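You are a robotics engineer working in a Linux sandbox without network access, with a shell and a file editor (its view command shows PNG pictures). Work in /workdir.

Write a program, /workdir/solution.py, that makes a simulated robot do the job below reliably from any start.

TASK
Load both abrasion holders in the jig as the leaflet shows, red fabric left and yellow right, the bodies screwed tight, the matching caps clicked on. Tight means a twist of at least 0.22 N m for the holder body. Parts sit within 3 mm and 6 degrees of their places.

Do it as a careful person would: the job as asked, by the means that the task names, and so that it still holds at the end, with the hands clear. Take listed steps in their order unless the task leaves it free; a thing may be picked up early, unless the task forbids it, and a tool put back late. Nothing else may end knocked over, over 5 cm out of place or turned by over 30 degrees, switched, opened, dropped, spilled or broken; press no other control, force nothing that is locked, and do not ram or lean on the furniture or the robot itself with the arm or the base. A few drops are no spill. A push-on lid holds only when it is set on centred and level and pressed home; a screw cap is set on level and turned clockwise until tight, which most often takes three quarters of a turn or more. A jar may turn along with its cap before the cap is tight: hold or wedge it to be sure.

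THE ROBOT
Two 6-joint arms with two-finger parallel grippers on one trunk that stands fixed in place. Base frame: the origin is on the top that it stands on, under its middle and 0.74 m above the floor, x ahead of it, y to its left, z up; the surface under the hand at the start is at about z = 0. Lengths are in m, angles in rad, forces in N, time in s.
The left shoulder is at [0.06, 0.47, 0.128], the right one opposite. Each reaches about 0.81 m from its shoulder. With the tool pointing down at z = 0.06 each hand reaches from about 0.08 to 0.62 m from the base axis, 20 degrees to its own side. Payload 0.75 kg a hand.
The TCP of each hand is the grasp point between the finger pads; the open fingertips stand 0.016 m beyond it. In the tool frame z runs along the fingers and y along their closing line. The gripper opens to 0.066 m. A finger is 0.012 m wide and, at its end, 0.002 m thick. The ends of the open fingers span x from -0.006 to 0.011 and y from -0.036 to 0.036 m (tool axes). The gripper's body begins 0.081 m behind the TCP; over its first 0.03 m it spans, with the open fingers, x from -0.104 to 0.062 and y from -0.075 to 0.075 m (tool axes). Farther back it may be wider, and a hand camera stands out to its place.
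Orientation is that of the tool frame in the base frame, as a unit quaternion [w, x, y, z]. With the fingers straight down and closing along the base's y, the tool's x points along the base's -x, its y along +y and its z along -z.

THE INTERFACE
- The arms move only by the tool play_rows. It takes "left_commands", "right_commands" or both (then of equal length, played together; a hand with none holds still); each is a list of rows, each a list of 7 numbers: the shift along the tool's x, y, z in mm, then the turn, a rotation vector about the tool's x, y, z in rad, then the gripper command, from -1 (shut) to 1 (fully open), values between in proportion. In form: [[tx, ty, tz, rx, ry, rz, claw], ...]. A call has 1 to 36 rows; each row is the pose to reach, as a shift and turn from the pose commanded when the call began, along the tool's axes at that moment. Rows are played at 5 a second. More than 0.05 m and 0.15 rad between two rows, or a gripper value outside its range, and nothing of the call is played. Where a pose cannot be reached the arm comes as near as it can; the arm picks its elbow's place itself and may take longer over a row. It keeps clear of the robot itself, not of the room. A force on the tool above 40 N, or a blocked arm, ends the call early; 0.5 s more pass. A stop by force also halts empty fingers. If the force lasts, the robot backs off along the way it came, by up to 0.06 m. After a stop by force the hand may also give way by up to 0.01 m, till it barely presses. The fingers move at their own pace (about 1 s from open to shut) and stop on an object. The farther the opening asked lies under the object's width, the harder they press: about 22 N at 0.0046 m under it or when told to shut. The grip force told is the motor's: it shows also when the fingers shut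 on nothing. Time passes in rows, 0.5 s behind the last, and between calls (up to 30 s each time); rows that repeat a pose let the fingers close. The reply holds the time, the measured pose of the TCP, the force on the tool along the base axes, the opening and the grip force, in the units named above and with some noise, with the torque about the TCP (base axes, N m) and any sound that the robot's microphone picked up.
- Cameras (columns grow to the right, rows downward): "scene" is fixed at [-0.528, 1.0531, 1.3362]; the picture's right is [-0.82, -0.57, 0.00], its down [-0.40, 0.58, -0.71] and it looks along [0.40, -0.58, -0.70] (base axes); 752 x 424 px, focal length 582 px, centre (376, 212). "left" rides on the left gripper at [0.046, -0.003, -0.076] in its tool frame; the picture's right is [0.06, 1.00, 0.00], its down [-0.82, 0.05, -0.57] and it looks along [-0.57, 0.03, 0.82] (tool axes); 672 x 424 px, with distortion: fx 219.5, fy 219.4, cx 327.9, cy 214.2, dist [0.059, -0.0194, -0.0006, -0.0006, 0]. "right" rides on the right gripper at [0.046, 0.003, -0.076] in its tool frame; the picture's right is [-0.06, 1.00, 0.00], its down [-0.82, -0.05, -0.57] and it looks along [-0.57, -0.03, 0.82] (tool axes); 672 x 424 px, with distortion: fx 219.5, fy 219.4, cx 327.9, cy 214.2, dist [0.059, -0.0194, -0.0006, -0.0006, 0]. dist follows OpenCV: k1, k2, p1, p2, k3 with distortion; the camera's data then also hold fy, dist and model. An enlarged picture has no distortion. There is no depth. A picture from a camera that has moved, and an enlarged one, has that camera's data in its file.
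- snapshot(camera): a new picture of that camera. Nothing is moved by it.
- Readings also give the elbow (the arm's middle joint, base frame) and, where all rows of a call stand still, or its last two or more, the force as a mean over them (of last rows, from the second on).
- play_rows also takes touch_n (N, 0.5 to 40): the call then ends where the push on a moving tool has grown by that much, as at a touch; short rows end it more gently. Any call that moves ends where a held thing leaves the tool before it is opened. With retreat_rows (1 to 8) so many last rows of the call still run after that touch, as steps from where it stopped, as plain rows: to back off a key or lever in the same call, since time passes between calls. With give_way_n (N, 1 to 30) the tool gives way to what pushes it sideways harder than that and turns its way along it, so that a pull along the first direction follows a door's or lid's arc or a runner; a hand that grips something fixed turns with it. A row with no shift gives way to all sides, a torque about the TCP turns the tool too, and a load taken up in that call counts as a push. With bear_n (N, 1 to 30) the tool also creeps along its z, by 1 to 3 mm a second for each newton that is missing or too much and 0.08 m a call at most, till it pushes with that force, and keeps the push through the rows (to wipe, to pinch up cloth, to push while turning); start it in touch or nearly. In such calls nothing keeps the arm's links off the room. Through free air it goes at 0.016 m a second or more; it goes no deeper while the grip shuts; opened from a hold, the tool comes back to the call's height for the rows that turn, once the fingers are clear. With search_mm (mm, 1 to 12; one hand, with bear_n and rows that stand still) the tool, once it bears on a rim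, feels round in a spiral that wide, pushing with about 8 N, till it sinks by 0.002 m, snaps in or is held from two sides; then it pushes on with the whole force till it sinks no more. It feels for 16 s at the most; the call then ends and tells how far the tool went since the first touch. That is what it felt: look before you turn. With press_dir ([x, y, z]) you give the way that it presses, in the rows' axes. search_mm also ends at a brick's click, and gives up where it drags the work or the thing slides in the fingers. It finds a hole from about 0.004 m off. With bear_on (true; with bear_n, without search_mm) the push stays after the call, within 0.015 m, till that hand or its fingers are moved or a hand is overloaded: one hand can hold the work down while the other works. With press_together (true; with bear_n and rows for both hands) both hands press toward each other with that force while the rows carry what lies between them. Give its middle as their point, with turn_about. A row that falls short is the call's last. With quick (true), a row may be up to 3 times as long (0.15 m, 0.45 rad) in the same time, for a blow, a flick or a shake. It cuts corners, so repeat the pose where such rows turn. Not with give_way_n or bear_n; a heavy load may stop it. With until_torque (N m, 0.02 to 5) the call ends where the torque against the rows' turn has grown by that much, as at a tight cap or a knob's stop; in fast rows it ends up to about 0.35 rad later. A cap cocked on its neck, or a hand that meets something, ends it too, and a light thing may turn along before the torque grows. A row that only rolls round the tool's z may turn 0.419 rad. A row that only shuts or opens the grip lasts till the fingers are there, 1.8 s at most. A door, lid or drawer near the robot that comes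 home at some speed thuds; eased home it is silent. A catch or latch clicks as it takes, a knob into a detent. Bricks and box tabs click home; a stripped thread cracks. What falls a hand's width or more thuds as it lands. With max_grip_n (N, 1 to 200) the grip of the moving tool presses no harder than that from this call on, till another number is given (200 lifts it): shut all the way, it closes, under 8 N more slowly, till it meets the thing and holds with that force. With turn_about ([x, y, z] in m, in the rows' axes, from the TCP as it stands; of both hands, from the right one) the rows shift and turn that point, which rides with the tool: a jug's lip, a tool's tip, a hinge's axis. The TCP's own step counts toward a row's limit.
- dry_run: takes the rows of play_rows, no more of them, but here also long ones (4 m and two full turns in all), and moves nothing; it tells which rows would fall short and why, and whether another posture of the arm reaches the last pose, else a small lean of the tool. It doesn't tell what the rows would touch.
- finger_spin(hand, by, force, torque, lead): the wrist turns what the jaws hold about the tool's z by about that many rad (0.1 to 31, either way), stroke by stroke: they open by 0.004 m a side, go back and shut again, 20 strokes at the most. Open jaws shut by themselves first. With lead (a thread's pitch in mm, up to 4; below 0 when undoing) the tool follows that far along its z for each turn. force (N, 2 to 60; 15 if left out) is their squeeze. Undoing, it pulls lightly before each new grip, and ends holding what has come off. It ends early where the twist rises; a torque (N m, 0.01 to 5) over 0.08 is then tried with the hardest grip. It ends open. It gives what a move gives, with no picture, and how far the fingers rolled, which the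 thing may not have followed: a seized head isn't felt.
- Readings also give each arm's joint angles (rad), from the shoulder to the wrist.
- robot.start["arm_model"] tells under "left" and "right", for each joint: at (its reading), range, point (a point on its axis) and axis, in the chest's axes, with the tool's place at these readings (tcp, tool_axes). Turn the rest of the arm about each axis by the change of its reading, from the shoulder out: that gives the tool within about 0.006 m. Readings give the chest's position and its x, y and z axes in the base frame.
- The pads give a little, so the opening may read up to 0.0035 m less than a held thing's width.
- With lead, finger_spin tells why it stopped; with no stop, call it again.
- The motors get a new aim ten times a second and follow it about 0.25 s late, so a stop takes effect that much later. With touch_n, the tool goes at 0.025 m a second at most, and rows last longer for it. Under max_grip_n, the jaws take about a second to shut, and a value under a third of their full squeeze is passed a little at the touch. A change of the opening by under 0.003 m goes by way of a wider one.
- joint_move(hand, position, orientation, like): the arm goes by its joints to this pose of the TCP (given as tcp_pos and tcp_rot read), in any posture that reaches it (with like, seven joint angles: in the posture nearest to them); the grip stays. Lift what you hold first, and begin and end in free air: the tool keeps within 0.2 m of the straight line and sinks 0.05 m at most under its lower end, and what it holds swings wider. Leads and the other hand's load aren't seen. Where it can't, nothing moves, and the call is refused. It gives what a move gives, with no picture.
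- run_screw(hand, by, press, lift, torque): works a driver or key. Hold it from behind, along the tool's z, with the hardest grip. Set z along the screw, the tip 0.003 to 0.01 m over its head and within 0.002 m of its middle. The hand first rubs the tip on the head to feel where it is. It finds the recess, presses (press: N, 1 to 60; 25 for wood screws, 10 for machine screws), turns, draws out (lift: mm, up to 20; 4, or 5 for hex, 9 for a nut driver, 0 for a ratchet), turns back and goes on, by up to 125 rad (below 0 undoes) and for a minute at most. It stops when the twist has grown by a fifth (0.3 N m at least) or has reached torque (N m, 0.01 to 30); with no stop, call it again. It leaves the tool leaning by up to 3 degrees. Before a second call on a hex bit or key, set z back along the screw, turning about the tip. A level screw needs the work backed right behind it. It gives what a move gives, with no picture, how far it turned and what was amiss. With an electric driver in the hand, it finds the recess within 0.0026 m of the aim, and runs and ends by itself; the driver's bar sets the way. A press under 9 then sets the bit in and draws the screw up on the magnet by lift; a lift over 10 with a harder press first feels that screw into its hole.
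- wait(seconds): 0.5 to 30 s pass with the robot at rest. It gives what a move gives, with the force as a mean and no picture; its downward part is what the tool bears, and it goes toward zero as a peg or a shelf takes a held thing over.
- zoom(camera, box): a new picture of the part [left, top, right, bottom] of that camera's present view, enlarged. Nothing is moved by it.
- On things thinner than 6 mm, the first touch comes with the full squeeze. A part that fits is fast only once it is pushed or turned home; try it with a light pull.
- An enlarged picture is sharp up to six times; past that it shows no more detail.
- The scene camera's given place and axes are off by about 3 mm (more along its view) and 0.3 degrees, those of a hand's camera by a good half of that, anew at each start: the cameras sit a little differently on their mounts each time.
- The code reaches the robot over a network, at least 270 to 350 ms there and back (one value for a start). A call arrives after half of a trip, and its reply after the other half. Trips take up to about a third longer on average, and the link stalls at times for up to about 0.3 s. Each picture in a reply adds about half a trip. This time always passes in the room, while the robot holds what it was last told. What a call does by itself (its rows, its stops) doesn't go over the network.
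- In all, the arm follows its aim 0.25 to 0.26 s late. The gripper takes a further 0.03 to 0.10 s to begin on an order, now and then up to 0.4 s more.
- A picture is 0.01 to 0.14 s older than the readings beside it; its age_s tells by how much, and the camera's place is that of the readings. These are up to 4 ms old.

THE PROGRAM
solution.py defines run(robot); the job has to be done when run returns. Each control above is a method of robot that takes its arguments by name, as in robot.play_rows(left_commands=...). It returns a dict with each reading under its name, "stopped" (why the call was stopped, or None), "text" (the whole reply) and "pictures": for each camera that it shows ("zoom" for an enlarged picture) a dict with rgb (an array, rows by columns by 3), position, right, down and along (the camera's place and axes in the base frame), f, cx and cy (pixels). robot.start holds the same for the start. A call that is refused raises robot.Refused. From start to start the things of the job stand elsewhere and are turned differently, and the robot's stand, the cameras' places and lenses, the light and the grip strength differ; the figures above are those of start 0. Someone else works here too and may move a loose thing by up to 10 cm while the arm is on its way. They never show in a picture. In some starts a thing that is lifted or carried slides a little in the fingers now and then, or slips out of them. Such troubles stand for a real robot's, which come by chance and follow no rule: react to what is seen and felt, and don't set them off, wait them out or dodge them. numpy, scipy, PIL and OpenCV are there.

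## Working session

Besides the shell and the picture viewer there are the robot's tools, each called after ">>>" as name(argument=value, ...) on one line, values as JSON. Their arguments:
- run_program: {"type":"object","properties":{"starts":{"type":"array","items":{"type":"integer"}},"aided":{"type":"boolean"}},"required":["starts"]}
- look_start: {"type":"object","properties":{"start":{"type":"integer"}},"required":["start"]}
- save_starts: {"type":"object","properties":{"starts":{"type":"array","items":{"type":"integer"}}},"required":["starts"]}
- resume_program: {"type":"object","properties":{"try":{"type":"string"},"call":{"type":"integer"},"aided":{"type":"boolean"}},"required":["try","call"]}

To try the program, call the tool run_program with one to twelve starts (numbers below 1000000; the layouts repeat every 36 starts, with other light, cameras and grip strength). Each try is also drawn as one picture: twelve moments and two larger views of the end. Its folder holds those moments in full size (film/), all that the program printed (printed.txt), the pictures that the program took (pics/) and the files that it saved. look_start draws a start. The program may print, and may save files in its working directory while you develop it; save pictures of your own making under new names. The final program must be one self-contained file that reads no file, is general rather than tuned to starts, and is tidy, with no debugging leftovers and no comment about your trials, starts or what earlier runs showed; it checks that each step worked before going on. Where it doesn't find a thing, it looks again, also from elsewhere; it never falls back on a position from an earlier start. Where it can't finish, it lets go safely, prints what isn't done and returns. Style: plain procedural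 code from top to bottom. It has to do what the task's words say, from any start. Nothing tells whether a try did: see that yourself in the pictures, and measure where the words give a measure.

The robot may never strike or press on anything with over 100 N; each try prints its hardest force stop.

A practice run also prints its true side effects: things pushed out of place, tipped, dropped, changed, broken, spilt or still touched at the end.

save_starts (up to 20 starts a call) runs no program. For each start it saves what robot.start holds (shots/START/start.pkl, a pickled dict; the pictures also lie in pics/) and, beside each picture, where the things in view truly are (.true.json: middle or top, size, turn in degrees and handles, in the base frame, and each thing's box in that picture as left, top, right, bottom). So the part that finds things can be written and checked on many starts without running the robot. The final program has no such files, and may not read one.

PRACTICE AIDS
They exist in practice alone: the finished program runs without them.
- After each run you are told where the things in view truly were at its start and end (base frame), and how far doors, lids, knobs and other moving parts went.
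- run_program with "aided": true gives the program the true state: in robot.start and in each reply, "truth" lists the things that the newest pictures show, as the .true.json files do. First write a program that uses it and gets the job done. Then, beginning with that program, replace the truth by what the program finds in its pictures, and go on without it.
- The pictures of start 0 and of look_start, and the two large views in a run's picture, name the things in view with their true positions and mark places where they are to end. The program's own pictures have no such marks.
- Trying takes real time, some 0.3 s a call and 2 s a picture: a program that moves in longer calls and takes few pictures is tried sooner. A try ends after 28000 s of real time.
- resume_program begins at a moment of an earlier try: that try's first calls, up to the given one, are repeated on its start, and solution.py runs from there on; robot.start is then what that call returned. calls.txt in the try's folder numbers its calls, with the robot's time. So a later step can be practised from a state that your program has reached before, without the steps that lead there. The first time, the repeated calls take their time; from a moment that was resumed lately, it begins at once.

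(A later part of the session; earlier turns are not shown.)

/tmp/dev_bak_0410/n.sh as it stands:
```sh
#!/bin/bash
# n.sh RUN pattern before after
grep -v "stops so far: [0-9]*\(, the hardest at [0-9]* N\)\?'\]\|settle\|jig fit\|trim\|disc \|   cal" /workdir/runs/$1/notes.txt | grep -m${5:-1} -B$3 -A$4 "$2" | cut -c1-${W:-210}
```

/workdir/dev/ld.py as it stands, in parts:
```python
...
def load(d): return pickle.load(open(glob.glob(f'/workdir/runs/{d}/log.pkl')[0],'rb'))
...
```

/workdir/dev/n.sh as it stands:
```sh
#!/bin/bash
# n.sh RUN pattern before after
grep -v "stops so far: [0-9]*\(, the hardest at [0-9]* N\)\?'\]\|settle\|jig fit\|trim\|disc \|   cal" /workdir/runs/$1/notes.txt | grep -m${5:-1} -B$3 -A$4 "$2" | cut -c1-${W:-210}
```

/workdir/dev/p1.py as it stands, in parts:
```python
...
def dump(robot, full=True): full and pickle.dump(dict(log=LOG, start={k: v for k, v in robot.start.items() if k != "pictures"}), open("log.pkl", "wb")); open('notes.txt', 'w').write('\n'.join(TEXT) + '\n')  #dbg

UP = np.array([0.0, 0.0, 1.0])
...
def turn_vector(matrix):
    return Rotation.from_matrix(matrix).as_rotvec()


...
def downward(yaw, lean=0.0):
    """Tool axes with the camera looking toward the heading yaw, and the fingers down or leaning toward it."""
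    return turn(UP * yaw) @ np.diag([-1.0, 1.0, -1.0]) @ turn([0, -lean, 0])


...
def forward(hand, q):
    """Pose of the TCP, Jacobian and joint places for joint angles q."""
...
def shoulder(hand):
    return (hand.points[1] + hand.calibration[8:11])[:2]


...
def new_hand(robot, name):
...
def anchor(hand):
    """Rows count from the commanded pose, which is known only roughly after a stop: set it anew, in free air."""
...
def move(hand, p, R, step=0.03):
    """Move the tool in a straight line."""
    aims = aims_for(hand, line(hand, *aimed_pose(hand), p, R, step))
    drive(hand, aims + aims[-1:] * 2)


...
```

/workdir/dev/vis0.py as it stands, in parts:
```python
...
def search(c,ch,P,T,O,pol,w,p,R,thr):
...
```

```bash
cd /workdir/dev; W=190 ./n.sh 036_start20 '!! trouble' 12 10 1;  W=190 ./n.sh 036_start26 '!! trouble' 12 10 1
```

```text
   lined up 2 [ 0.2  -0.83 -0.97]
   over the nut [-0.45  0.12  0.23]
   felt -1.17 
   truth [('foam disc', [4.0, -46.0], [0.013, 0.016], 0)]
   colour 225 foam 1.0 {'red': 0.0, 'yellow': 0.0, 'glossy yellow': 0.98, 'pale': 1.0, 'black': 0.02}
== checkpoint 228 insert t 459.2
pick left insert [193.9  512.54  -0.19] yaw 0.35 -0.0 room 6.87 t 459.2
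   seen 228 insert 0.77 [ 0.76 -3.32 -2.12] [0. 0. 1.]
   lower [0.47 0.4  1.23]
   gripped insert 10.8 32.9 [0.38 0.39 0.93]
set in left insert 1 yaw -0.87 0.0 t 481.2
   reply 235 483.4 ['stopped in row 7 (left hand): the held thing left the tool; the commanded pose is now the measured one']
!! trouble the left arm was stopped (stopped in row 7 (left hand): the held thing left the tool; the commanded pose is now the measured one)
   tight route -15.0
   anchor 487.9 [11.94  0.34 -1.6  -2.37 -0.78  4.46] [-0.15 -5.45 15.67 -1.6   2.18  5.19] []
   spot [238, 240] insert [190.81 508.33  10.46] [-0.  0.  1.] score 0.81 0.76 [0.8  0.84] 0.9 2
   spot [238, 240] insert [191.1  508.24  10.44] [ 0.03 -0.02  1.  ] score 0.8 0.77 [0.79 0.81] 0.92 1
   spot [238, 240] insert [191.25 508.31  10.39] [ 0.06 -0.01  1.  ] score 0.79 0.76 [0.78 0.81] 0.96 0
   tight route -15.0
   spot [244] insert [191.03 513.48   6.79] [-0.   -0.01  1.  ] score 0.64 0.7 [0.67] 0.93 0
   spot [244] insert [189.73 504.43  12.34] [0.13 0.12 0.98] score 0.45 0.54 [0.5] 0.87 3
   spot [244] insert [191.54 508.52   9.8 ] [-0.2   0.02  0.98] score 0.35 0.46 [0.41] 0.9 1
found insert mat [191.03 513.54   9.2 ] [0. 0. 1.] [([0.196, 0.516, 0.009], 0)]
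   anchor 4.8 [ 0.06  2.28  2.23 -0.85 -0.12 -0.13] [ 0.06  2.28  2.23 -0.85 -0.12 -0.13] []
   mount left [ 1.44 -2.48 -1.16] 0.96 0.11
   mount right [ 2.06  0.54 -2.97] 0.89 0.15
   leaflet 0.91 [471.96 -13.36  90.  ]
survey 16 [('yellow cap', 322, 96, 4.6), ('red cap', 263, -127, 4.2), ('insert', 131, 111, 3.3), ('nut', 155, -67, 3.3), ('weight', 271, 419, 2.8), ('nut', 187, -177, 2.9), ('weight', 338, -
== checkpoint 44 nut t 75.5
pick left nut [155.85 -67.47  -0.93] yaw -1.4 -0.0 room 24.3 t 75.5
   seen 43 nut 0.77 [ 0.94  4.63 -0.37] [0. 0. 1.]
   lower [-0.16  0.96  0.27]
   gripped nut 43.6 32.2 [-0.17  1.38 -0.92]
set in left nut 1 yaw -2.03 0.0 t 111.3
   reply 51 114.0 ['stopped in row 9 (left hand): the held thing left the tool; the commanded pose is now the measured one']
!! trouble the left arm was stopped (stopped in row 9 (left hand): the held thing left the tool; the commanded pose is now the measured one)
   anchor 118.4 [-1.41 -0.72  0.5   0.72  2.21 -8.63] [ 2.67 40.26  1.97  1.54 -4.65 -0.34] []
   spot [55, 57, 59] nut [157.77 -58.46   6.28] [-0.    0.01  1.  ] score 0.78 0.77 [0.76 0.77 0.8 ] 0.89 2
   spot [55, 57, 59] nut [157.76 -58.48   6.3 ] [-0.  0.  1.] score 0.78 0.77 [0.76 0.77 0.8 ] 0.91 0
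   spot [55, 57, 59] nut [157.24 -57.93   7.42] [-0.1   0.08  0.99] score 0.74 0.71 [0.68 0.73 0.78] 0.9 1
   spot [63, 66, 69] nut [157.73 -58.24   6.26] [0. 0. 1.] score 0.73 0.74 [0.72 0.73 0.76] 0.92 0
   spot [63, 66, 69] nut [157.45 -58.18   7.28] [-0.06  0.09  0.99] score 0.62 0.61 [0.64 0.65 0.67] 0.92 1
   spot [63, 66, 69] nut [157.63 -58.16   7.45] [0.05 0.11 0.99] score 0.6 0.59 [0.63 0.64 0.65] 0.92 2
found nut mat [157.73 -58.27   6.95] [0. 0. 1.] [([0.161, -0.065, 0.007], 0), ([0.189, -0.186, 0.007], 0)]
pick left nut [157.73 -58.27   0.  ] yaw -1.4 -0.0 room 18.7 t 181.7
   seen 73 nut 0.74 [ 0.3   0.03 -0.98] [0. 0. 1.]
```

```bash
cd /workdir; cmp solution.py runs/035_start20/solution.py && echo "identical to the build of run 035"
```

```text
identical to the build of run 035
```

>>> run_program(starts=[28,29,30,31,32,33,34,35])

```text
start 28: the program ran to its end; ended at 1383 s after 645 calls; force stops 0; side effects: none; picture: runs/037_start28/film.png
truly, at the start (base frame, m): ring nut middle [0.108, 0.028, 0.007], turned -2.0 degrees; red fabric disc middle [0.362, -0.135, 0.02], turned 90.0 degrees; foam disc middle [0.359, 0.105, 0.016], turned 87.0 degrees; steel insert middle [0.15, 0.213, 0.009], turned -104.0 degrees; spindle middle [0.362, -0.014, 0.051], turned 90.0 degrees; loading weight middle [0.304, 0.341, 0.012], turned 159.0 degrees; ring nut middle [0.18, -0.176, 0.007], turned -42.0 degrees; yellow fabric disc middle [0.361, 0.042, 0.019], turned 94.0 degrees; foam disc middle [0.361, -0.203, 0.021], turned 95.0 degrees; steel insert middle [0.468, -0.304, 0.009], turned -114.0 degrees; spindle middle [0.362, -0.066, 0.051], turned 90.0 degrees; loading weight middle [0.323, -0.312, 0.012], turned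 87.0 degrees; holder body middle [0.286, 0.179, 0.021], turned 100.0 degrees; red marker cap middle [0.22, -0.326, 0.008], turned 115.0 degrees; holder body middle [0.072, -0.328, 0.021], turned 102.0 degrees; yellow marker cap middle [0.12, 0.3, 0.008], turned -13.0 degrees
truly, at the end (base frame, m): ring nut middle [0.262, 0.01, 0.015], turned -92.0 degrees; loading weight middle [0.263, 0.01, 0.104], turned 139.0 degrees; ring nut middle [0.262, -0.09, 0.015], turned -92.0 degrees; spindle middle [0.262, -0.09, 0.084], turned 88.0 degrees; loading weight middle [0.262, -0.089, 0.104], turned 106.0 degrees; holder body middle [0.262, 0.01, 0.037], turned 83.0 degrees; red marker cap middle [0.262, 0.01, 0.128], turned 25.0 degrees; holder body middle [0.262, -0.09, 0.037], turned 54.0 degrees; yellow marker cap middle [0.262, -0.09, 0.128], turned -143.0 degrees; sieve cover middle [0.202, 0.745, 0.014], turned -90.0 degrees

start 29: the program ran to its end; ended at 1218 s after 548 calls; force stops 0; side effects: ab cap0 is still touched; picture: runs/037_start29/film.png
truly, at the start (base frame, m): ring nut middle [0.061, 0.116, 0.007], turned -89.0 degrees; red fabric disc middle [0.362, -0.135, 0.02], turned 90.0 degrees; foam disc middle [0.361, 0.115, 0.021], turned 92.0 degrees; steel insert middle [0.148, -0.025, 0.009], turned -107.0 degrees; spindle middle [0.362, -0.014, 0.051], turned 90.0 degrees; loading weight middle [0.117, 0.286, 0.012], turned -84.0 degrees; ring nut middle [0.251, -0.416, 0.007], turned -122.0 degrees; yellow fabric disc middle [0.362, 0.055, 0.02], turned 90.0 degrees; foam disc middle [0.362, -0.205, 0.021], turned 90.0 degrees; steel insert middle [0.283, -0.282, 0.009], turned -34.0 degrees; spindle middle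 [0.362, -0.066, 0.051], turned 90.0 degrees; loading weight middle [0.082, -0.112, 0.012], turned -147.0 degrees; holder body middle [0.351, 0.294, 0.021], turned -89.0 degrees; red marker cap middle [0.237, -0.492, 0.008], turned -29.0 degrees; holder body middle [0.126, -0.284, 0.021], turned -41.0 degrees; yellow marker cap middle [0.279, 0.279, 0.008], turned 171.0 degrees
truly, at the end (base frame, m): ring nut middle [0.262, 0.01, 0.015], turned -92.0 degrees; spindle middle [0.262, 0.01, 0.084], turned -20.0 degrees; loading weight middle [0.263, 0.01, 0.104], turned -61.0 degrees; ring nut middle [0.262, -0.09, 0.015], turned -92.0 degrees; spindle middle [0.262, -0.09, 0.084], turned 87.0 degrees; loading weight middle [0.262, -0.09, 0.104], turned -167.0 degrees; holder body middle [0.262, 0.01, 0.037], turned -127.0 degrees; red marker cap middle [0.155, -0.552, 0.047], turned -23.0 degrees; holder body middle [0.262, -0.09, 0.037], turned -78.0 degrees; yellow marker cap middle [0.279, 0.279, 0.008], turned 171.0 degrees; sieve cover middle [0.202, 0.745, 0.014], turned -90.0 degrees
Trying again: the left arm was stopped (stopped in row 8 (left hand): the held thing left the tool; the commanded pose is now the measured one)
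Trying again: the red cap is not where it was
Trying again: the right arm was stopped (out of reach)
Trying again: it found no way there; nothing moved
Trying again: it found no way there; nothing moved
Trying again: it found no way there; nothing moved
Trying again: it found no way there; nothing moved
Trying again: it found no way there; nothing moved
Stopped: it found no way there; nothing moved
The hand could not be taken away: it found no way there; nothing moved
Not done in the red holder: red cap
Not done in the yellow holder: yellow cap

start 30: the program ran to its end; ended at 1324 s after 595 calls; force stops 0; side effects: none; picture: runs/037_start30/film.png
truly, at the start (base frame, m): ring nut middle [0.41, 0.227, 0.007], turned 85.0 degrees; red fabric disc middle [0.366, -0.115, 0.015], turned 89.0 degrees; foam disc middle [0.362, 0.125, 0.021], turned 90.0 degrees; steel insert middle [0.1, 0.045, 0.009], turned -174.0 degrees; spindle middle [0.362, -0.014, 0.051], turned 90.0 degrees; loading weight middle [0.378, 0.341, 0.012], turned 87.0 degrees; ring nut middle [0.123, -0.091, 0.007], turned 87.0 degrees; yellow fabric disc middle [0.362, 0.055, 0.02], turned 90.0 degrees; foam disc middle [0.361, -0.205, 0.021], turned 92.0 degrees; steel insert middle [0.097, -0.18, 0.009], turned -55.0 degrees; spindle middle [0.362, -0.066, 0.051], turned 90.0 degrees; loading weight middle [0.267, -0.225, 0.012], turned -61.0 degrees; holder body middle [0.154, 0.248, 0.021], turned -157.0 degrees; red marker cap middle [0.414, -0.022, 0.008], turned 15.0 degrees; holder body middle [0.417, -0.342, 0.021], turned 56.0 degrees; yellow marker cap middle [0.286, 0.298, 0.008], turned 126.0 degrees
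truly, at the end (base frame, m): ring nut middle [0.262, 0.01, 0.015], turned 88.0 degrees; loading weight middle [0.262, 0.011, 0.104], turned 56.0 degrees; ring nut middle [0.262, -0.09, 0.015], turned 28.0 degrees; spindle middle [0.262, -0.09, 0.084], turned 87.0 degrees; loading weight middle [0.262, -0.091, 0.104], turned -52.0 degrees; holder body middle [0.262, 0.01, 0.037], turned -153.0 degrees; red marker cap middle [0.262, 0.01, 0.128], turned 96.0 degrees; holder body middle [0.262, -0.09, 0.037], turned 68.0 degrees; yellow marker cap middle [0.262, -0.09, 0.128], turned -34.0 degrees; sieve cover middle [0.202, 0.745, 0.014], turned -90.0 degrees
Trying again: the fingers do not get round the red cap

start 31: the program ran to its end; ended at 1362 s after 605 calls; force stops 0; side effects: none; picture: runs/037_start31/film.png
truly, at the start (base frame, m): ring nut middle [0.09, 0.212, 0.007], turned -169.0 degrees; red fabric disc middle [0.31, -0.064, 0.015], turned 85.0 degrees; foam disc middle [0.313, 0.166, 0.021], turned 97.0 degrees; steel insert middle [0.483, 0.347, 0.009], turned -158.0 degrees; spindle middle [0.312, 0.036, 0.051], turned 90.0 degrees; loading weight middle [0.348, 0.255, 0.012], turned -9.0 degrees; ring nut middle [0.054, -0.194, 0.007], turned -38.0 degrees; yellow fabric disc middle [0.313, 0.089, 0.017], turned 90.0 degrees; foam disc middle [0.312, -0.158, 0.021], turned 87.0 degrees; steel insert middle [0.313, -0.367, 0.009], turned 133.0 degrees; spindle middle [0.312, -0.016, 0.051], turned 90.0 degrees; loading weight middle [0.297, -0.272, 0.012], turned 118.0 degrees; holder body middle [0.292, 0.396, 0.021], turned 57.0 degrees; red marker cap middle [0.223, -0.329, 0.008], turned 116.0 degrees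; holder body middle [0.051, -0.298, 0.021], turned -46.0 degrees; yellow marker cap middle [0.123, 0.296, 0.008], turned 6.0 degrees
truly, at the end (base frame, m): ring nut middle [0.212, 0.06, 0.015], turned -152.0 degrees; loading weight middle [0.212, 0.06, 0.104], turned -19.0 degrees; ring nut middle [0.212, -0.04, 0.015], turned -32.0 degrees; spindle middle [0.212, -0.04, 0.084], turned 81.0 degrees; loading weight middle [0.213, -0.04, 0.104], turned 127.0 degrees; holder body middle [0.212, 0.06, 0.037], turned 10.0 degrees; red marker cap middle [0.212, 0.06, 0.128], turned 16.0 degrees; holder body middle [0.212, -0.04, 0.037], turned -105.0 degrees; yellow marker cap middle [0.213, -0.04, 0.128], turned 126.0 degrees; sieve cover middle [0.152, 0.795, 0.014], turned -90.0 degrees
Trying again: the insert is not where it was

start 32: the program ran to its end; ended at 1616 s after 685 calls; force stops 0; side effects: none; picture: runs/037_start32/film.png
truly, at the start (base frame, m): ring nut middle [0.023, 0.334, 0.007], turned -84.0 degrees; red fabric disc middle [0.315, -0.076, 0.02], turned 87.0 degrees; foam disc middle [0.312, 0.175, 0.021], turned 90.0 degrees; steel insert middle [0.198, 0.465, 0.009], turned -151.0 degrees; spindle middle [0.312, 0.036, 0.051], turned 90.0 degrees; loading weight middle [0.216, 0.306, 0.012], turned -147.0 degrees; ring nut middle [0.217, -0.189, 0.007], turned 11.0 degrees; yellow fabric disc middle [0.311, 0.115, 0.02], turned 88.0 degrees; foam disc middle [0.311, -0.153, 0.021], turned 93.0 degrees; steel insert middle [0.419, -0.243, 0.009], turned 46.0 degrees; spindle middle [0.312, -0.016, 0.051], turned 90.0 degrees; loading weight middle [0.134, -0.175, 0.012], turned -169.0 degrees; holder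 body middle [0.328, 0.307, 0.021], turned -130.0 degrees; red marker cap middle [0.235, -0.344, 0.008], turned 100.0 degrees; holder body middle [0.094, -0.354, 0.021], turned 93.0 degrees; yellow marker cap middle [0.19, 0.225, 0.008], turned -145.0 degrees
truly, at the end (base frame, m): ring nut middle [0.212, 0.06, 0.015], turned -92.0 degrees; loading weight middle [0.213, 0.06, 0.104], turned -139.0 degrees; ring nut middle [0.212, -0.04, 0.015], turned -32.0 degrees; spindle middle [0.212, -0.04, 0.084], turned 81.0 degrees; loading weight middle [0.213, -0.04, 0.104], turned 161.0 degrees; holder body middle [0.212, 0.06, 0.037], turned -158.0 degrees; red marker cap middle [0.212, 0.06, 0.128], turned -20.0 degrees; holder body middle [0.212, -0.04, 0.037], turned 7.0 degrees; yellow marker cap middle [0.213, -0.04, 0.128], turned -32.0 degrees; sieve cover middle [0.152, 0.795, 0.014], turned -90.0 degrees
Trying again: the nut does not sit in the fingers as it should
Trying again: the left arm was stopped (stopped in row 9 (left hand): the held thing left the tool; the commanded pose is now the measured one)
Trying again: the weight has been moved

start 33: the program ran to its end; ended at 1494 s after 678 calls; force stops 0; side effects: none; picture: runs/037_start33/film.png
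truly, at the start (base frame, m): ring nut middle [0.178, 0.135, 0.007], turned -26.0 degrees; red fabric disc middle [0.362, -0.135, 0.02], turned 90.0 degrees; foam disc middle [0.361, 0.116, 0.021], turned 87.0 degrees; steel insert middle [0.378, 0.256, 0.009], turned -77.0 degrees; spindle middle [0.362, -0.014, 0.051], turned 90.0 degrees; loading weight middle [0.279, 0.263, 0.012], turned 54.0 degrees; ring nut middle [0.104, -0.145, 0.007], turned -37.0 degrees; yellow fabric disc middle [0.365, 0.037, 0.016], turned 91.0 degrees; foam disc middle [0.362, -0.194, 0.021], turned 88.0 degrees; steel insert middle [0.196, -0.284, 0.009], turned 64.0 degrees; spindle middle [0.362, -0.066, 0.051], turned 90.0 degrees; loading weight middle [0.083, -0.248, 0.012], turned 152.0 degrees; holder body middle [0.063, 0.093, 0.021], turned -171.0 degrees; red marker cap middle [0.369, -0.262, 0.008], turned 169.0 degrees; holder body middle [0.467, -0.254, 0.021], turned 57.0 degrees; yellow marker cap middle [0.246, 0.103, 0.008], turned 159.0 degrees
truly, at the end (base frame, m): ring nut middle [0.262, 0.01, 0.015], turned -31.0 degrees; loading weight middle [0.262, 0.01, 0.104], turned 54.0 degrees; ring nut middle [0.262, -0.09, 0.015], turned -31.0 degrees; spindle middle [0.262, -0.09, 0.084], turned 89.0 degrees; loading weight middle [0.263, -0.089, 0.104], turned 113.0 degrees; holder body middle [0.262, 0.01, 0.037], turned 98.0 degrees; red marker cap middle [0.262, 0.01, 0.128], turned 50.0 degrees; holder body middle [0.262, -0.09, 0.037], turned -140.0 degrees; yellow marker cap middle [0.263, -0.09, 0.128], turned -131.0 degrees; sieve cover middle [0.202, 0.745, 0.014], turned -90.0 degrees
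Trying again: the left arm was stopped (stopped in row 10 (left hand): the held thing left the tool; the commanded pose is now the measured one)
Trying again: the left arm was stopped (stopped in row 7 (left hand): the held thing left the tool; the commanded pose is now the measured one)

start 34: the program ran to its end; ended at 1301 s after 593 calls; force stops 0; side effects: none; picture: runs/037_start34/film.png
truly, at the start (base frame, m): ring nut middle [0.358, 0.171, 0.007], turned 40.0 degrees; red fabric disc middle [0.362, -0.185, 0.02], turned 90.0 degrees; foam disc middle [0.362, 0.075, 0.021], turned 90.0 degrees; steel insert middle [0.123, 0.303, 0.009], turned 175.0 degrees; spindle middle [0.362, -0.064, 0.051], turned 90.0 degrees; loading weight middle [0.26, 0.215, 0.012], turned -150.0 degrees; ring nut middle [0.326, -0.476, 0.007], turned -50.0 degrees; yellow fabric disc middle [0.362, 0.014, 0.02], turned 84.0 degrees; foam disc middle [0.362, -0.255, 0.021], turned 90.0 degrees; steel insert middle [0.091, -0.231, 0.009], turned 52.0 degrees; spindle middle [0.362, -0.116, 0.051], turned 90.0 degrees; loading weight middle [0.252, -0.339, 0.012], turned -99.0 degrees; holder body middle [0.112, 0.195, 0.021], turned 135.0 degrees; red marker cap middle [0.282, -0.261, 0.008], turned 98.0 degrees; holder body middle [0.46, -0.394, 0.021], turned 5.0 degrees; yellow marker cap middle [0.201, 0.138, 0.008], turned -26.0 degrees
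truly, at the end (base frame, m): ring nut middle [0.262, -0.04, 0.015], turned -32.0 degrees; loading weight middle [0.263, -0.04, 0.104], turned 49.0 degrees; ring nut middle [0.262, -0.14, 0.015], turned -32.0 degrees; spindle middle [0.262, -0.14, 0.084], turned 87.0 degrees; loading weight middle [0.263, -0.139, 0.104], turned -79.0 degrees; holder body middle [0.262, -0.04, 0.037], turned 147.0 degrees; red marker cap middle [0.262, -0.04, 0.128], turned 18.0 degrees; holder body middle [0.262, -0.14, 0.037], turned 47.0 degrees; yellow marker cap middle [0.263, -0.139, 0.128], turned -156.0 degrees; sieve cover middle [0.202, 0.695, 0.014], turned -90.0 degrees
Trying again: the insert is not where it was

start 35: the program ran to its end; ended at 1451 s after 643 calls; force stops 0; side effects: none; picture: runs/037_start35/film.png
truly, at the start (base frame, m): ring nut middle [0.323, 0.397, 0.007], turned 30.0 degrees; red fabric disc middle [0.36, -0.14, 0.02], turned 88.0 degrees; foam disc middle [0.362, 0.125, 0.021], turned 90.0 degrees; steel insert middle [0.213, 0.289, 0.009], turned 141.0 degrees; spindle middle [0.362, -0.014, 0.051], turned 90.0 degrees; loading weight middle [0.371, 0.253, 0.012], turned 136.0 degrees; ring nut middle [0.26, -0.202, 0.007], turned -34.0 degrees; yellow fabric disc middle [0.366, 0.06, 0.02], turned 89.0 degrees; foam disc middle [0.363, -0.198, 0.021], turned 94.0 degrees; steel insert middle [0.164, -0.056, 0.009], turned -32.0 degrees; spindle middle [0.362, -0.066, 0.051], turned 90.0 degrees; loading weight middle [0.02, -0.322, 0.012], turned -101.0 degrees; holder body middle [0.161, 0.126, 0.021], turned -99.0 degrees; red marker cap middle [0.433, -0.13, 0.008], turned 58.0 degrees; holder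 body middle [0.04, -0.134, 0.021], turned -53.0 degrees; yellow marker cap middle [0.208, 0.186, 0.008], turned 36.0 degrees
truly, at the end (base frame, m): ring nut middle [0.262, 0.01, 0.015], turned 28.0 degrees; loading weight middle [0.262, 0.01, 0.104], turned 116.0 degrees; ring nut middle [0.262, -0.09, 0.015], turned -32.0 degrees; spindle middle [0.262, -0.09, 0.084], turned 87.0 degrees; loading weight middle [0.263, -0.09, 0.104], turned -160.0 degrees; holder body middle [0.262, 0.01, 0.037], turned -98.0 degrees; red marker cap middle [0.262, 0.01, 0.128], turned 128.0 degrees; holder body middle [0.262, -0.09, 0.037], turned -69.0 degrees; yellow marker cap middle [0.262, -0.09, 0.128], turned -63.0 degrees; sieve cover middle [0.202, 0.745, 0.014], turned -90.0 degrees
```

View /workdir/runs/037_start29/film.png

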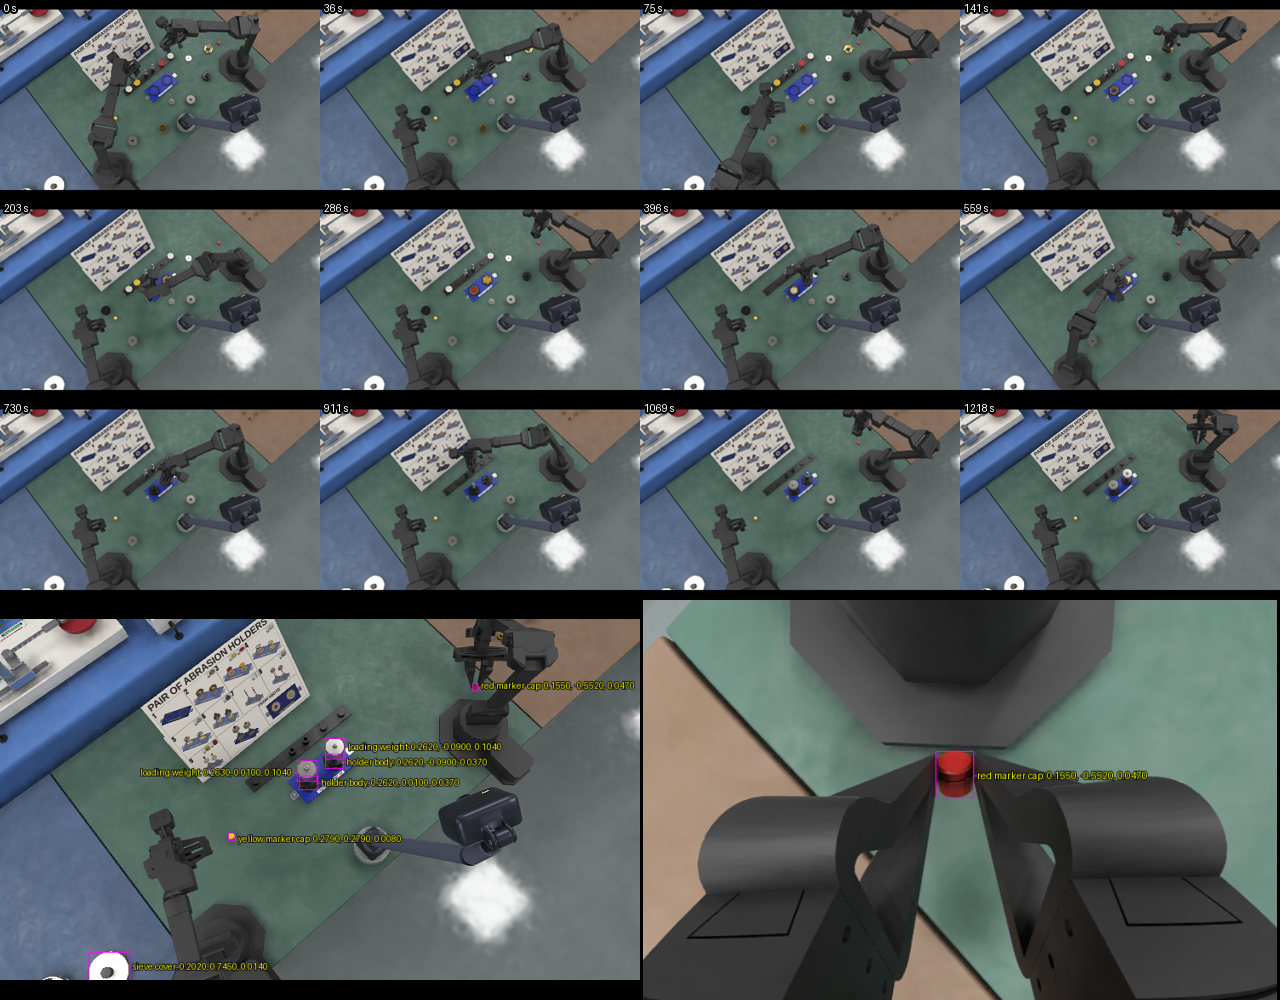

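```bash
cd /workdir; tail -32 runs/037_start29/calls.txt | cut -c1-200; ls runs/037_start29/pics | grep png | tail -14 | tr '\n' ' '
```

```text
510 1131.6 s snapshot
511 1134.8 s play_rows
512 1135.1 s snapshot
513 1138.3 s play_rows
514 1138.6 s snapshot
515 1141.8 s play_rows
516 1142.1 s snapshot
517 1145.9 s play_rows
518 1151.0 s play_rows
519 1151.3 s snapshot
520 1154.5 s play_rows
521 1154.8 s snapshot
522 1158.0 s play_rows
523 1158.3 s snapshot
524 1161.5 s play_rows
525 1161.8 s snapshot
526 1166.4 s play_rows
527 1172.8 s play_rows
528 1173.1 s snapshot
529 1176.0 s play_rows
530 1178.5 s play_rows
531 1179.9 s play_rows
532 1181.5 s play_rows
533 1183.6 s play_rows
534 1185.1 s play_rows
535 1186.4 s play_rows
536 1190.3 s play_rows
537 1194.7 s play_rows
538 1198.9 s play_rows
539 1203.8 s play_rows
540 1209.5 s play_rows
541 1214.5 s play_rows
552_right.png 553_zoom.png 558_right.png 559_zoom.png 561_right.png 567_right.png 569_right.png 571_right.png 573_right.png 576_left.png 578_left.png 580_left.png 582_left.png 585_right.png 
```

```bash
cd /workdir/dev; cat > x3.py <<'E'

def run(robot):
    import pickle
    hand = new_hand(robot, "right"); anchor(hand)
    b = -0.7; d = np.array([np.cos(b), np.sin(b), 0]); s = np.r_[shoulder(hand), 0]
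    move(hand, np.array([0.27, -0.42, 0.2]), downward(0), 0.04)
    move(hand, s + d * 0.26 + UP * 0.15, downward(b), 0.04)
    out = {}
    rs = np.arange(0.24, 0.085, -0.005)
    for lean in (0, -0.35, -0.6, 0.3):
        for aside in (0, 0.5, 1.0, 1.6, 2.5):
            for z in (0.02, 0.04, 0.06, 0.08, 0.11, 0.14, 0.17, 0.21, 0.25):
                R = downward(b + aside, lean); p0, R0 = forward(hand, hand.command)[:2]
                rows = [[*(R0.T @ (s + d * r + UP * z - p0) * 1000).tolist(), *turn_vector(R0.T @ R).tolist(), 0.0] for r in rs]
                try: out[lean, aside, z] = robot.dry_run(right_commands=rows)['text']
                except robot.Refused as e: out[lean, aside, z] = 'REFUSED ' + str(e)
    pickle.dump((rs, out, hand.ranges), open('dry.pkl', 'wb'))
    print(out[-0.35, 0, 0.11][:600])
E
cat p1.py x3.py > ../solution.py
```

```text
(no output)
```

>>> run_program(starts=[29], aided=true)

```text
start 29: the program ran to its end; ended at 63 s after 183 calls; force stops 0; side effects: none; picture: runs/038_start29/film.png
truly, at the start (base frame, m): ring nut middle [0.061, 0.116, 0.007], turned -89.0 degrees; red fabric disc middle [0.362, -0.135, 0.02], turned 90.0 degrees; foam disc middle [0.361, 0.115, 0.021], turned 92.0 degrees; steel insert middle [0.148, -0.025, 0.009], turned -107.0 degrees; spindle middle [0.362, -0.014, 0.051], turned 90.0 degrees; loading weight middle [0.117, 0.286, 0.012], turned -84.0 degrees; ring nut middle [0.251, -0.416, 0.007], turned -122.0 degrees; yellow fabric disc middle [0.362, 0.055, 0.02], turned 90.0 degrees; foam disc middle [0.362, -0.205, 0.021], turned 90.0 degrees; steel insert middle [0.283, -0.282, 0.009], turned -34.0 degrees; spindle middle [0.362, -0.066, 0.051], turned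 90.0 degrees; loading weight middle [0.082, -0.112, 0.012], turned -147.0 degrees; holder body middle [0.351, 0.294, 0.021], turned -89.0 degrees; red marker cap middle [0.237, -0.492, 0.008], turned -29.0 degrees; holder body middle [0.126, -0.284, 0.021], turned -41.0 degrees; yellow marker cap middle [0.279, 0.279, 0.008], turned 171.0 degrees
truly, at the end (base frame, m): ring nut middle [0.061, 0.116, 0.007], turned -89.0 degrees; red fabric disc middle [0.362, -0.135, 0.02], turned 90.0 degrees; foam disc middle [0.361, 0.115, 0.021], turned 92.0 degrees; steel insert middle [0.148, -0.025, 0.009], turned -107.0 degrees; spindle middle [0.362, -0.014, 0.051], turned 90.0 degrees; loading weight middle [0.117, 0.286, 0.012], turned -84.0 degrees; ring nut middle [0.251, -0.416, 0.007], turned -122.0 degrees; yellow fabric disc middle [0.362, 0.055, 0.02], turned 90.0 degrees; foam disc middle [0.362, -0.205, 0.021], turned 90.0 degrees; steel insert middle [0.283, -0.282, 0.009], turned -34.0 degrees; spindle middle [0.362, -0.066, 0.051], turned 90.0 degrees; loading weight middle [0.082, -0.112, 0.012], turned -147.0 degrees; holder body middle [0.351, 0.294, 0.021], turned -89.0 degrees; red marker cap middle [0.237, -0.492, 0.008], turned -29.0 degrees; holder body middle [0.126, -0.284, 0.021], turned -41.0 degrees; yellow marker cap middle [0.279, 0.279, 0.008], turned 171.0 degrees
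every row is in reach
```

```bash
cd /workdir/dev; cp final_035.py ../solution.py; python - <<'E'
import pickle,re,collections
rs,out,ranges=pickle.load(open('/workdir/runs/038_start29/dry.pkl','rb'))
print(ranges.round(2).tolist())
c=collections.Counter(re.sub(r'[-\d.]+','#',t)[:260] for t in out.values())
for t,n in c.most_common(8): print(n,repr(t))
for k in [(0,0,0.02),(0,0,0.11),(-0.35,0,0.02),(-0.35,0,0.06),(-0.35,0,0.17)]: print(k,out[k][:300])
E
```

```text
[[-3.05, 3.05], [-1.82, 1.22], [0.03, 3.11], [-3.05, 3.05], [-1.83, 2.2], [-3.05, 3.05]]
84 'every row is in reach'
11 "right hand would fall short: row #, #, #, #, #, #, #, #, #, #, #, #, #, # (row #: the arm would meet the robot's body; short by # m and # rad; no clear posture reaches the last pose from here)"
8 "right hand would fall short: row #, #, #, #, #, #, #, #, #, #, #, #, #, #, #, # (row #: the arm would meet the robot's body; short by # m and # rad; no clear posture reaches the last pose from here)"
7 "right hand would fall short: row #, #, #, #, #, #, #, #, #, # (row #: the arm would meet the robot's body; short by # m and # rad; no clear posture reaches the last pose from here)"
6 "right hand would fall short: row #, #, #, #, #, #, #, # (row #: the arm would meet the robot's body; short by # m and # rad; no clear posture reaches the last pose from here)"
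6 "right hand would fall short: row #, #, #, #, #, #, #, #, #, #, #, #, #, #, # (row #: the arm would meet the robot's body; short by # m and # rad; no clear posture reaches the last pose from here)"
6 "right hand would fall short: row #, #, #, #, #, #, #, #, #, #, #, # (row #: the arm would meet the robot's body; short by # m and # rad; no clear posture reaches the last pose from here)"
6 "right hand would fall short: row #, #, #, #, #, #, #, #, #, #, # (row #: the arm would meet the robot's body; short by # m and # rad; no clear posture reaches the last pose from here)"
(0, 0, 0.02) right hand would fall short: row 23, 24, 25, 26, 27, 28, 29, 30, 31 (row 23: the arm would meet the robot's body; short by 0.008 m and 0.0 rad; no clear posture reaches the last pose from here)
(0, 0, 0.11) every row is in reach
(-0.35, 0, 0.02) right hand would fall short: row 26, 27, 28, 29, 30, 31 (row 26: the arm would meet the robot's body; short by 0.007 m and 0.0 rad; no clear posture reaches the last pose from here)
(-0.35, 0, 0.06) right hand would fall short: row 24, 25, 26, 27, 28, 29, 30, 31 (row 24: the arm would meet the robot's body; short by 0.003 m and 0.0 rad; no clear posture reaches the last pose from here)
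(-0.35, 0, 0.17) every row is in reach
```

```bash
cd /workdir/dev; python - <<'E'
import pickle,re,collections
rs,out,ranges=pickle.load(open('/workdir/runs/038_start29/dry.pkl','rb'))
zs=(0.02, 0.04, 0.06, 0.08, 0.11, 0.14, 0.17, 0.21, 0.25)
print('least radius reached (mm); z =',zs)
for lean in (0,-0.35,-0.6,0.3):
    for aside in (0,0.5,1.0,1.6,2.5):
        row=[]
        for z in zs:
            t=out[lean,aside,z]; m=re.search(r'fall short: row (\d+)',t)
            row.append('   -' if not m else '%3d%s'%(round(rs[max(int(m.group(1))-2,0)]*1000),'b' if "body" in t else 'j'))
        print('%5.2f %3.1f'%(lean,aside),' '.join(row))
print({re.search(r'\(row \d+: ([^;]*)',t).group(1) for t in out.values() if 'short' in t})
E
cat ../runs/037_start29/pics/585_right.json | head -c 900
```

```text
least radius reached (mm); z = (0.02, 0.04, 0.06, 0.08, 0.11, 0.14, 0.17, 0.21, 0.25)
 0.00 0.0 135b 135b 130b 125b    -    -    -    -    -
 0.00 0.5 165b 160b 150b 145b    -    -    -    -    -
 0.00 1.0 185b 180b 170b 160b 105b    -    -    -    -
 0.00 1.6 180b 175b 170b 160b 100b    -    -    -    -
 0.00 2.5 165b 160b 150b 140b    -    -    -    -    -
-0.35 0.0 120b 125b 130b 130b    -    -    -    -    -
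-0.35 0.5 140b 145b 145b 145b    -    -    -    -    -
-0.35 1.0 170b 170b 165b 160b 100b    -    -    -    -
-0.35 1.6 190b 175b 170b 165b 105b 100b    -    -    -
-0.35 2.5 215b 180b 170b 145b 120b  95b    -    -    -
-0.60 0.0 120b 130b 130b 130b    -    -    -    -    -
-0.60 0.5 140b 145b 150b 150b    -    -    -    -    -
-0.60 1.0 160b 160b 160b 160b 105b    -    -    -    -
-0.60 1.6 185b 175b 170b 165b 115b 105b    -    -    -
-0.60 2.5 215b 215b 210b 155b 140b 125b 110b    -    -
 0.30 0.0 200b 150b 135b 125b    -    -    -    -    -
 0.30 0.5 185b 180b 160b 150b  95b    -    -    -    -
 0.30 1.0 200b 190b 180b 165b 100b    -    -    -    -
 0.30 1.6 175b 175b 170b 160b 105b    -    -    -    -
 0.30 2.5 140b 140b 140b 140b    -    -    -    -    -
{"the arm would meet the robot's body"}
{"position": [0.1691, -0.5579, 0.1551], "right": [0.6941, 0.7196, -0.0196], "down": [0.7198, -0.6936, 0.0276], "along": [0.0062, -0.0334, -0.9994], "f": 219.5, "cx": 327.9, "cy": 214.2, "fy": 219.4, "dist": [0.059, -0.0194, -0.0006, -0.0006, 0], "model": "radial", "age_s": 0.115}
```

```bash
cd /workdir/runs; grep -ah "reply.*out of reach" */notes.txt | cut -c1-330 | sort | uniq | head -12; grep -al "reply.*out of reach" */notes.txt | tr '\n' ' '; grep -n "anchor(\|rise(" ../dev/p3?.py | cut -c1-140
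```

```text
   reply 1109 2953.7 ["left hand out of reach, approached as far as the arm can: row 3 (row 3: the arm can't take that pose from this posture; short by 0.008 m and 0.017 rad)"]
   reply 1111 2958.7 ["left hand out of reach, approached as far as the arm can: row 1 (row 1: the arm can't take that pose from this posture; short by 0.007 m and 0.0 rad)"]
   reply 1114 2964.5 ["left hand out of reach, approached as far as the arm can: row 4 (row 4: the arm can't take that pose from this posture; short by 0.005 m and 0.017 rad)"]
   reply 466 1121.2 ["left hand out of reach, approached as far as the arm can: row 1 (row 1: the arm can't take that pose from this posture; short by 0.0 m and 0.052 rad)"]
   reply 528 1373.2 ["left hand out of reach, approached as far as the arm can: row 33 (row 33: the arm can't take that pose from this posture; short by 0.007 m and 0.052 rad)"]
   reply 542 1560.9 ["left hand out of reach, approached as far as the arm can: row 3 (row 3: the arm can't take that pose from this posture; short by 0.008 m and 0.017 rad)"]
   reply 549 1579.4 ["left hand out of reach, approached as far as the arm can: row 4 (row 4: the arm can't take that pose from this posture; short by 0.012 m and 0.017 rad)"]
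   reply 552 1585.6 ["left hand out of reach, approached as far as the arm can: row 3 (row 3: the arm can't take that pose from this posture; short by 0.005 m and 0.035 rad)"]
   reply 591 1714.4 ["left hand out of reach, approached as far as the arm can: row 5 (row 5: the arm can't take that pose from this posture; short by 0.007 m and 0.017 rad)"]
029_start114/notes.txt 030_start118/notes.txt 033_start189/notes.txt ../dev/p3a.py:130:    anchor(hand)
../dev/p3b.py:272:        rise(hand, pose(hand)[0][2] + 0.015)
../dev/p3b.py:293:    rise(hand, hover_level(part) + 0.004)
../dev/p3b.py:296:def rise(hand, level):
../dev/p3b.py:529:        anchor(hand)
../dev/p3b.py:556:    rise(hand, max(path[0][2] + 0.016, CRUISE + TIP))
../dev/p3b.py:597:    rise(hand, 0.075 + TIP)
../dev/p3b.py:599:    anchor(hand)
../dev/p3b.py:746:    anchor(hand)
../dev/p3b.py:774:    rise(hand, pose(hand)[0][2] + 0.04)
../dev/p3b.py:809:        anchor(hand)
```

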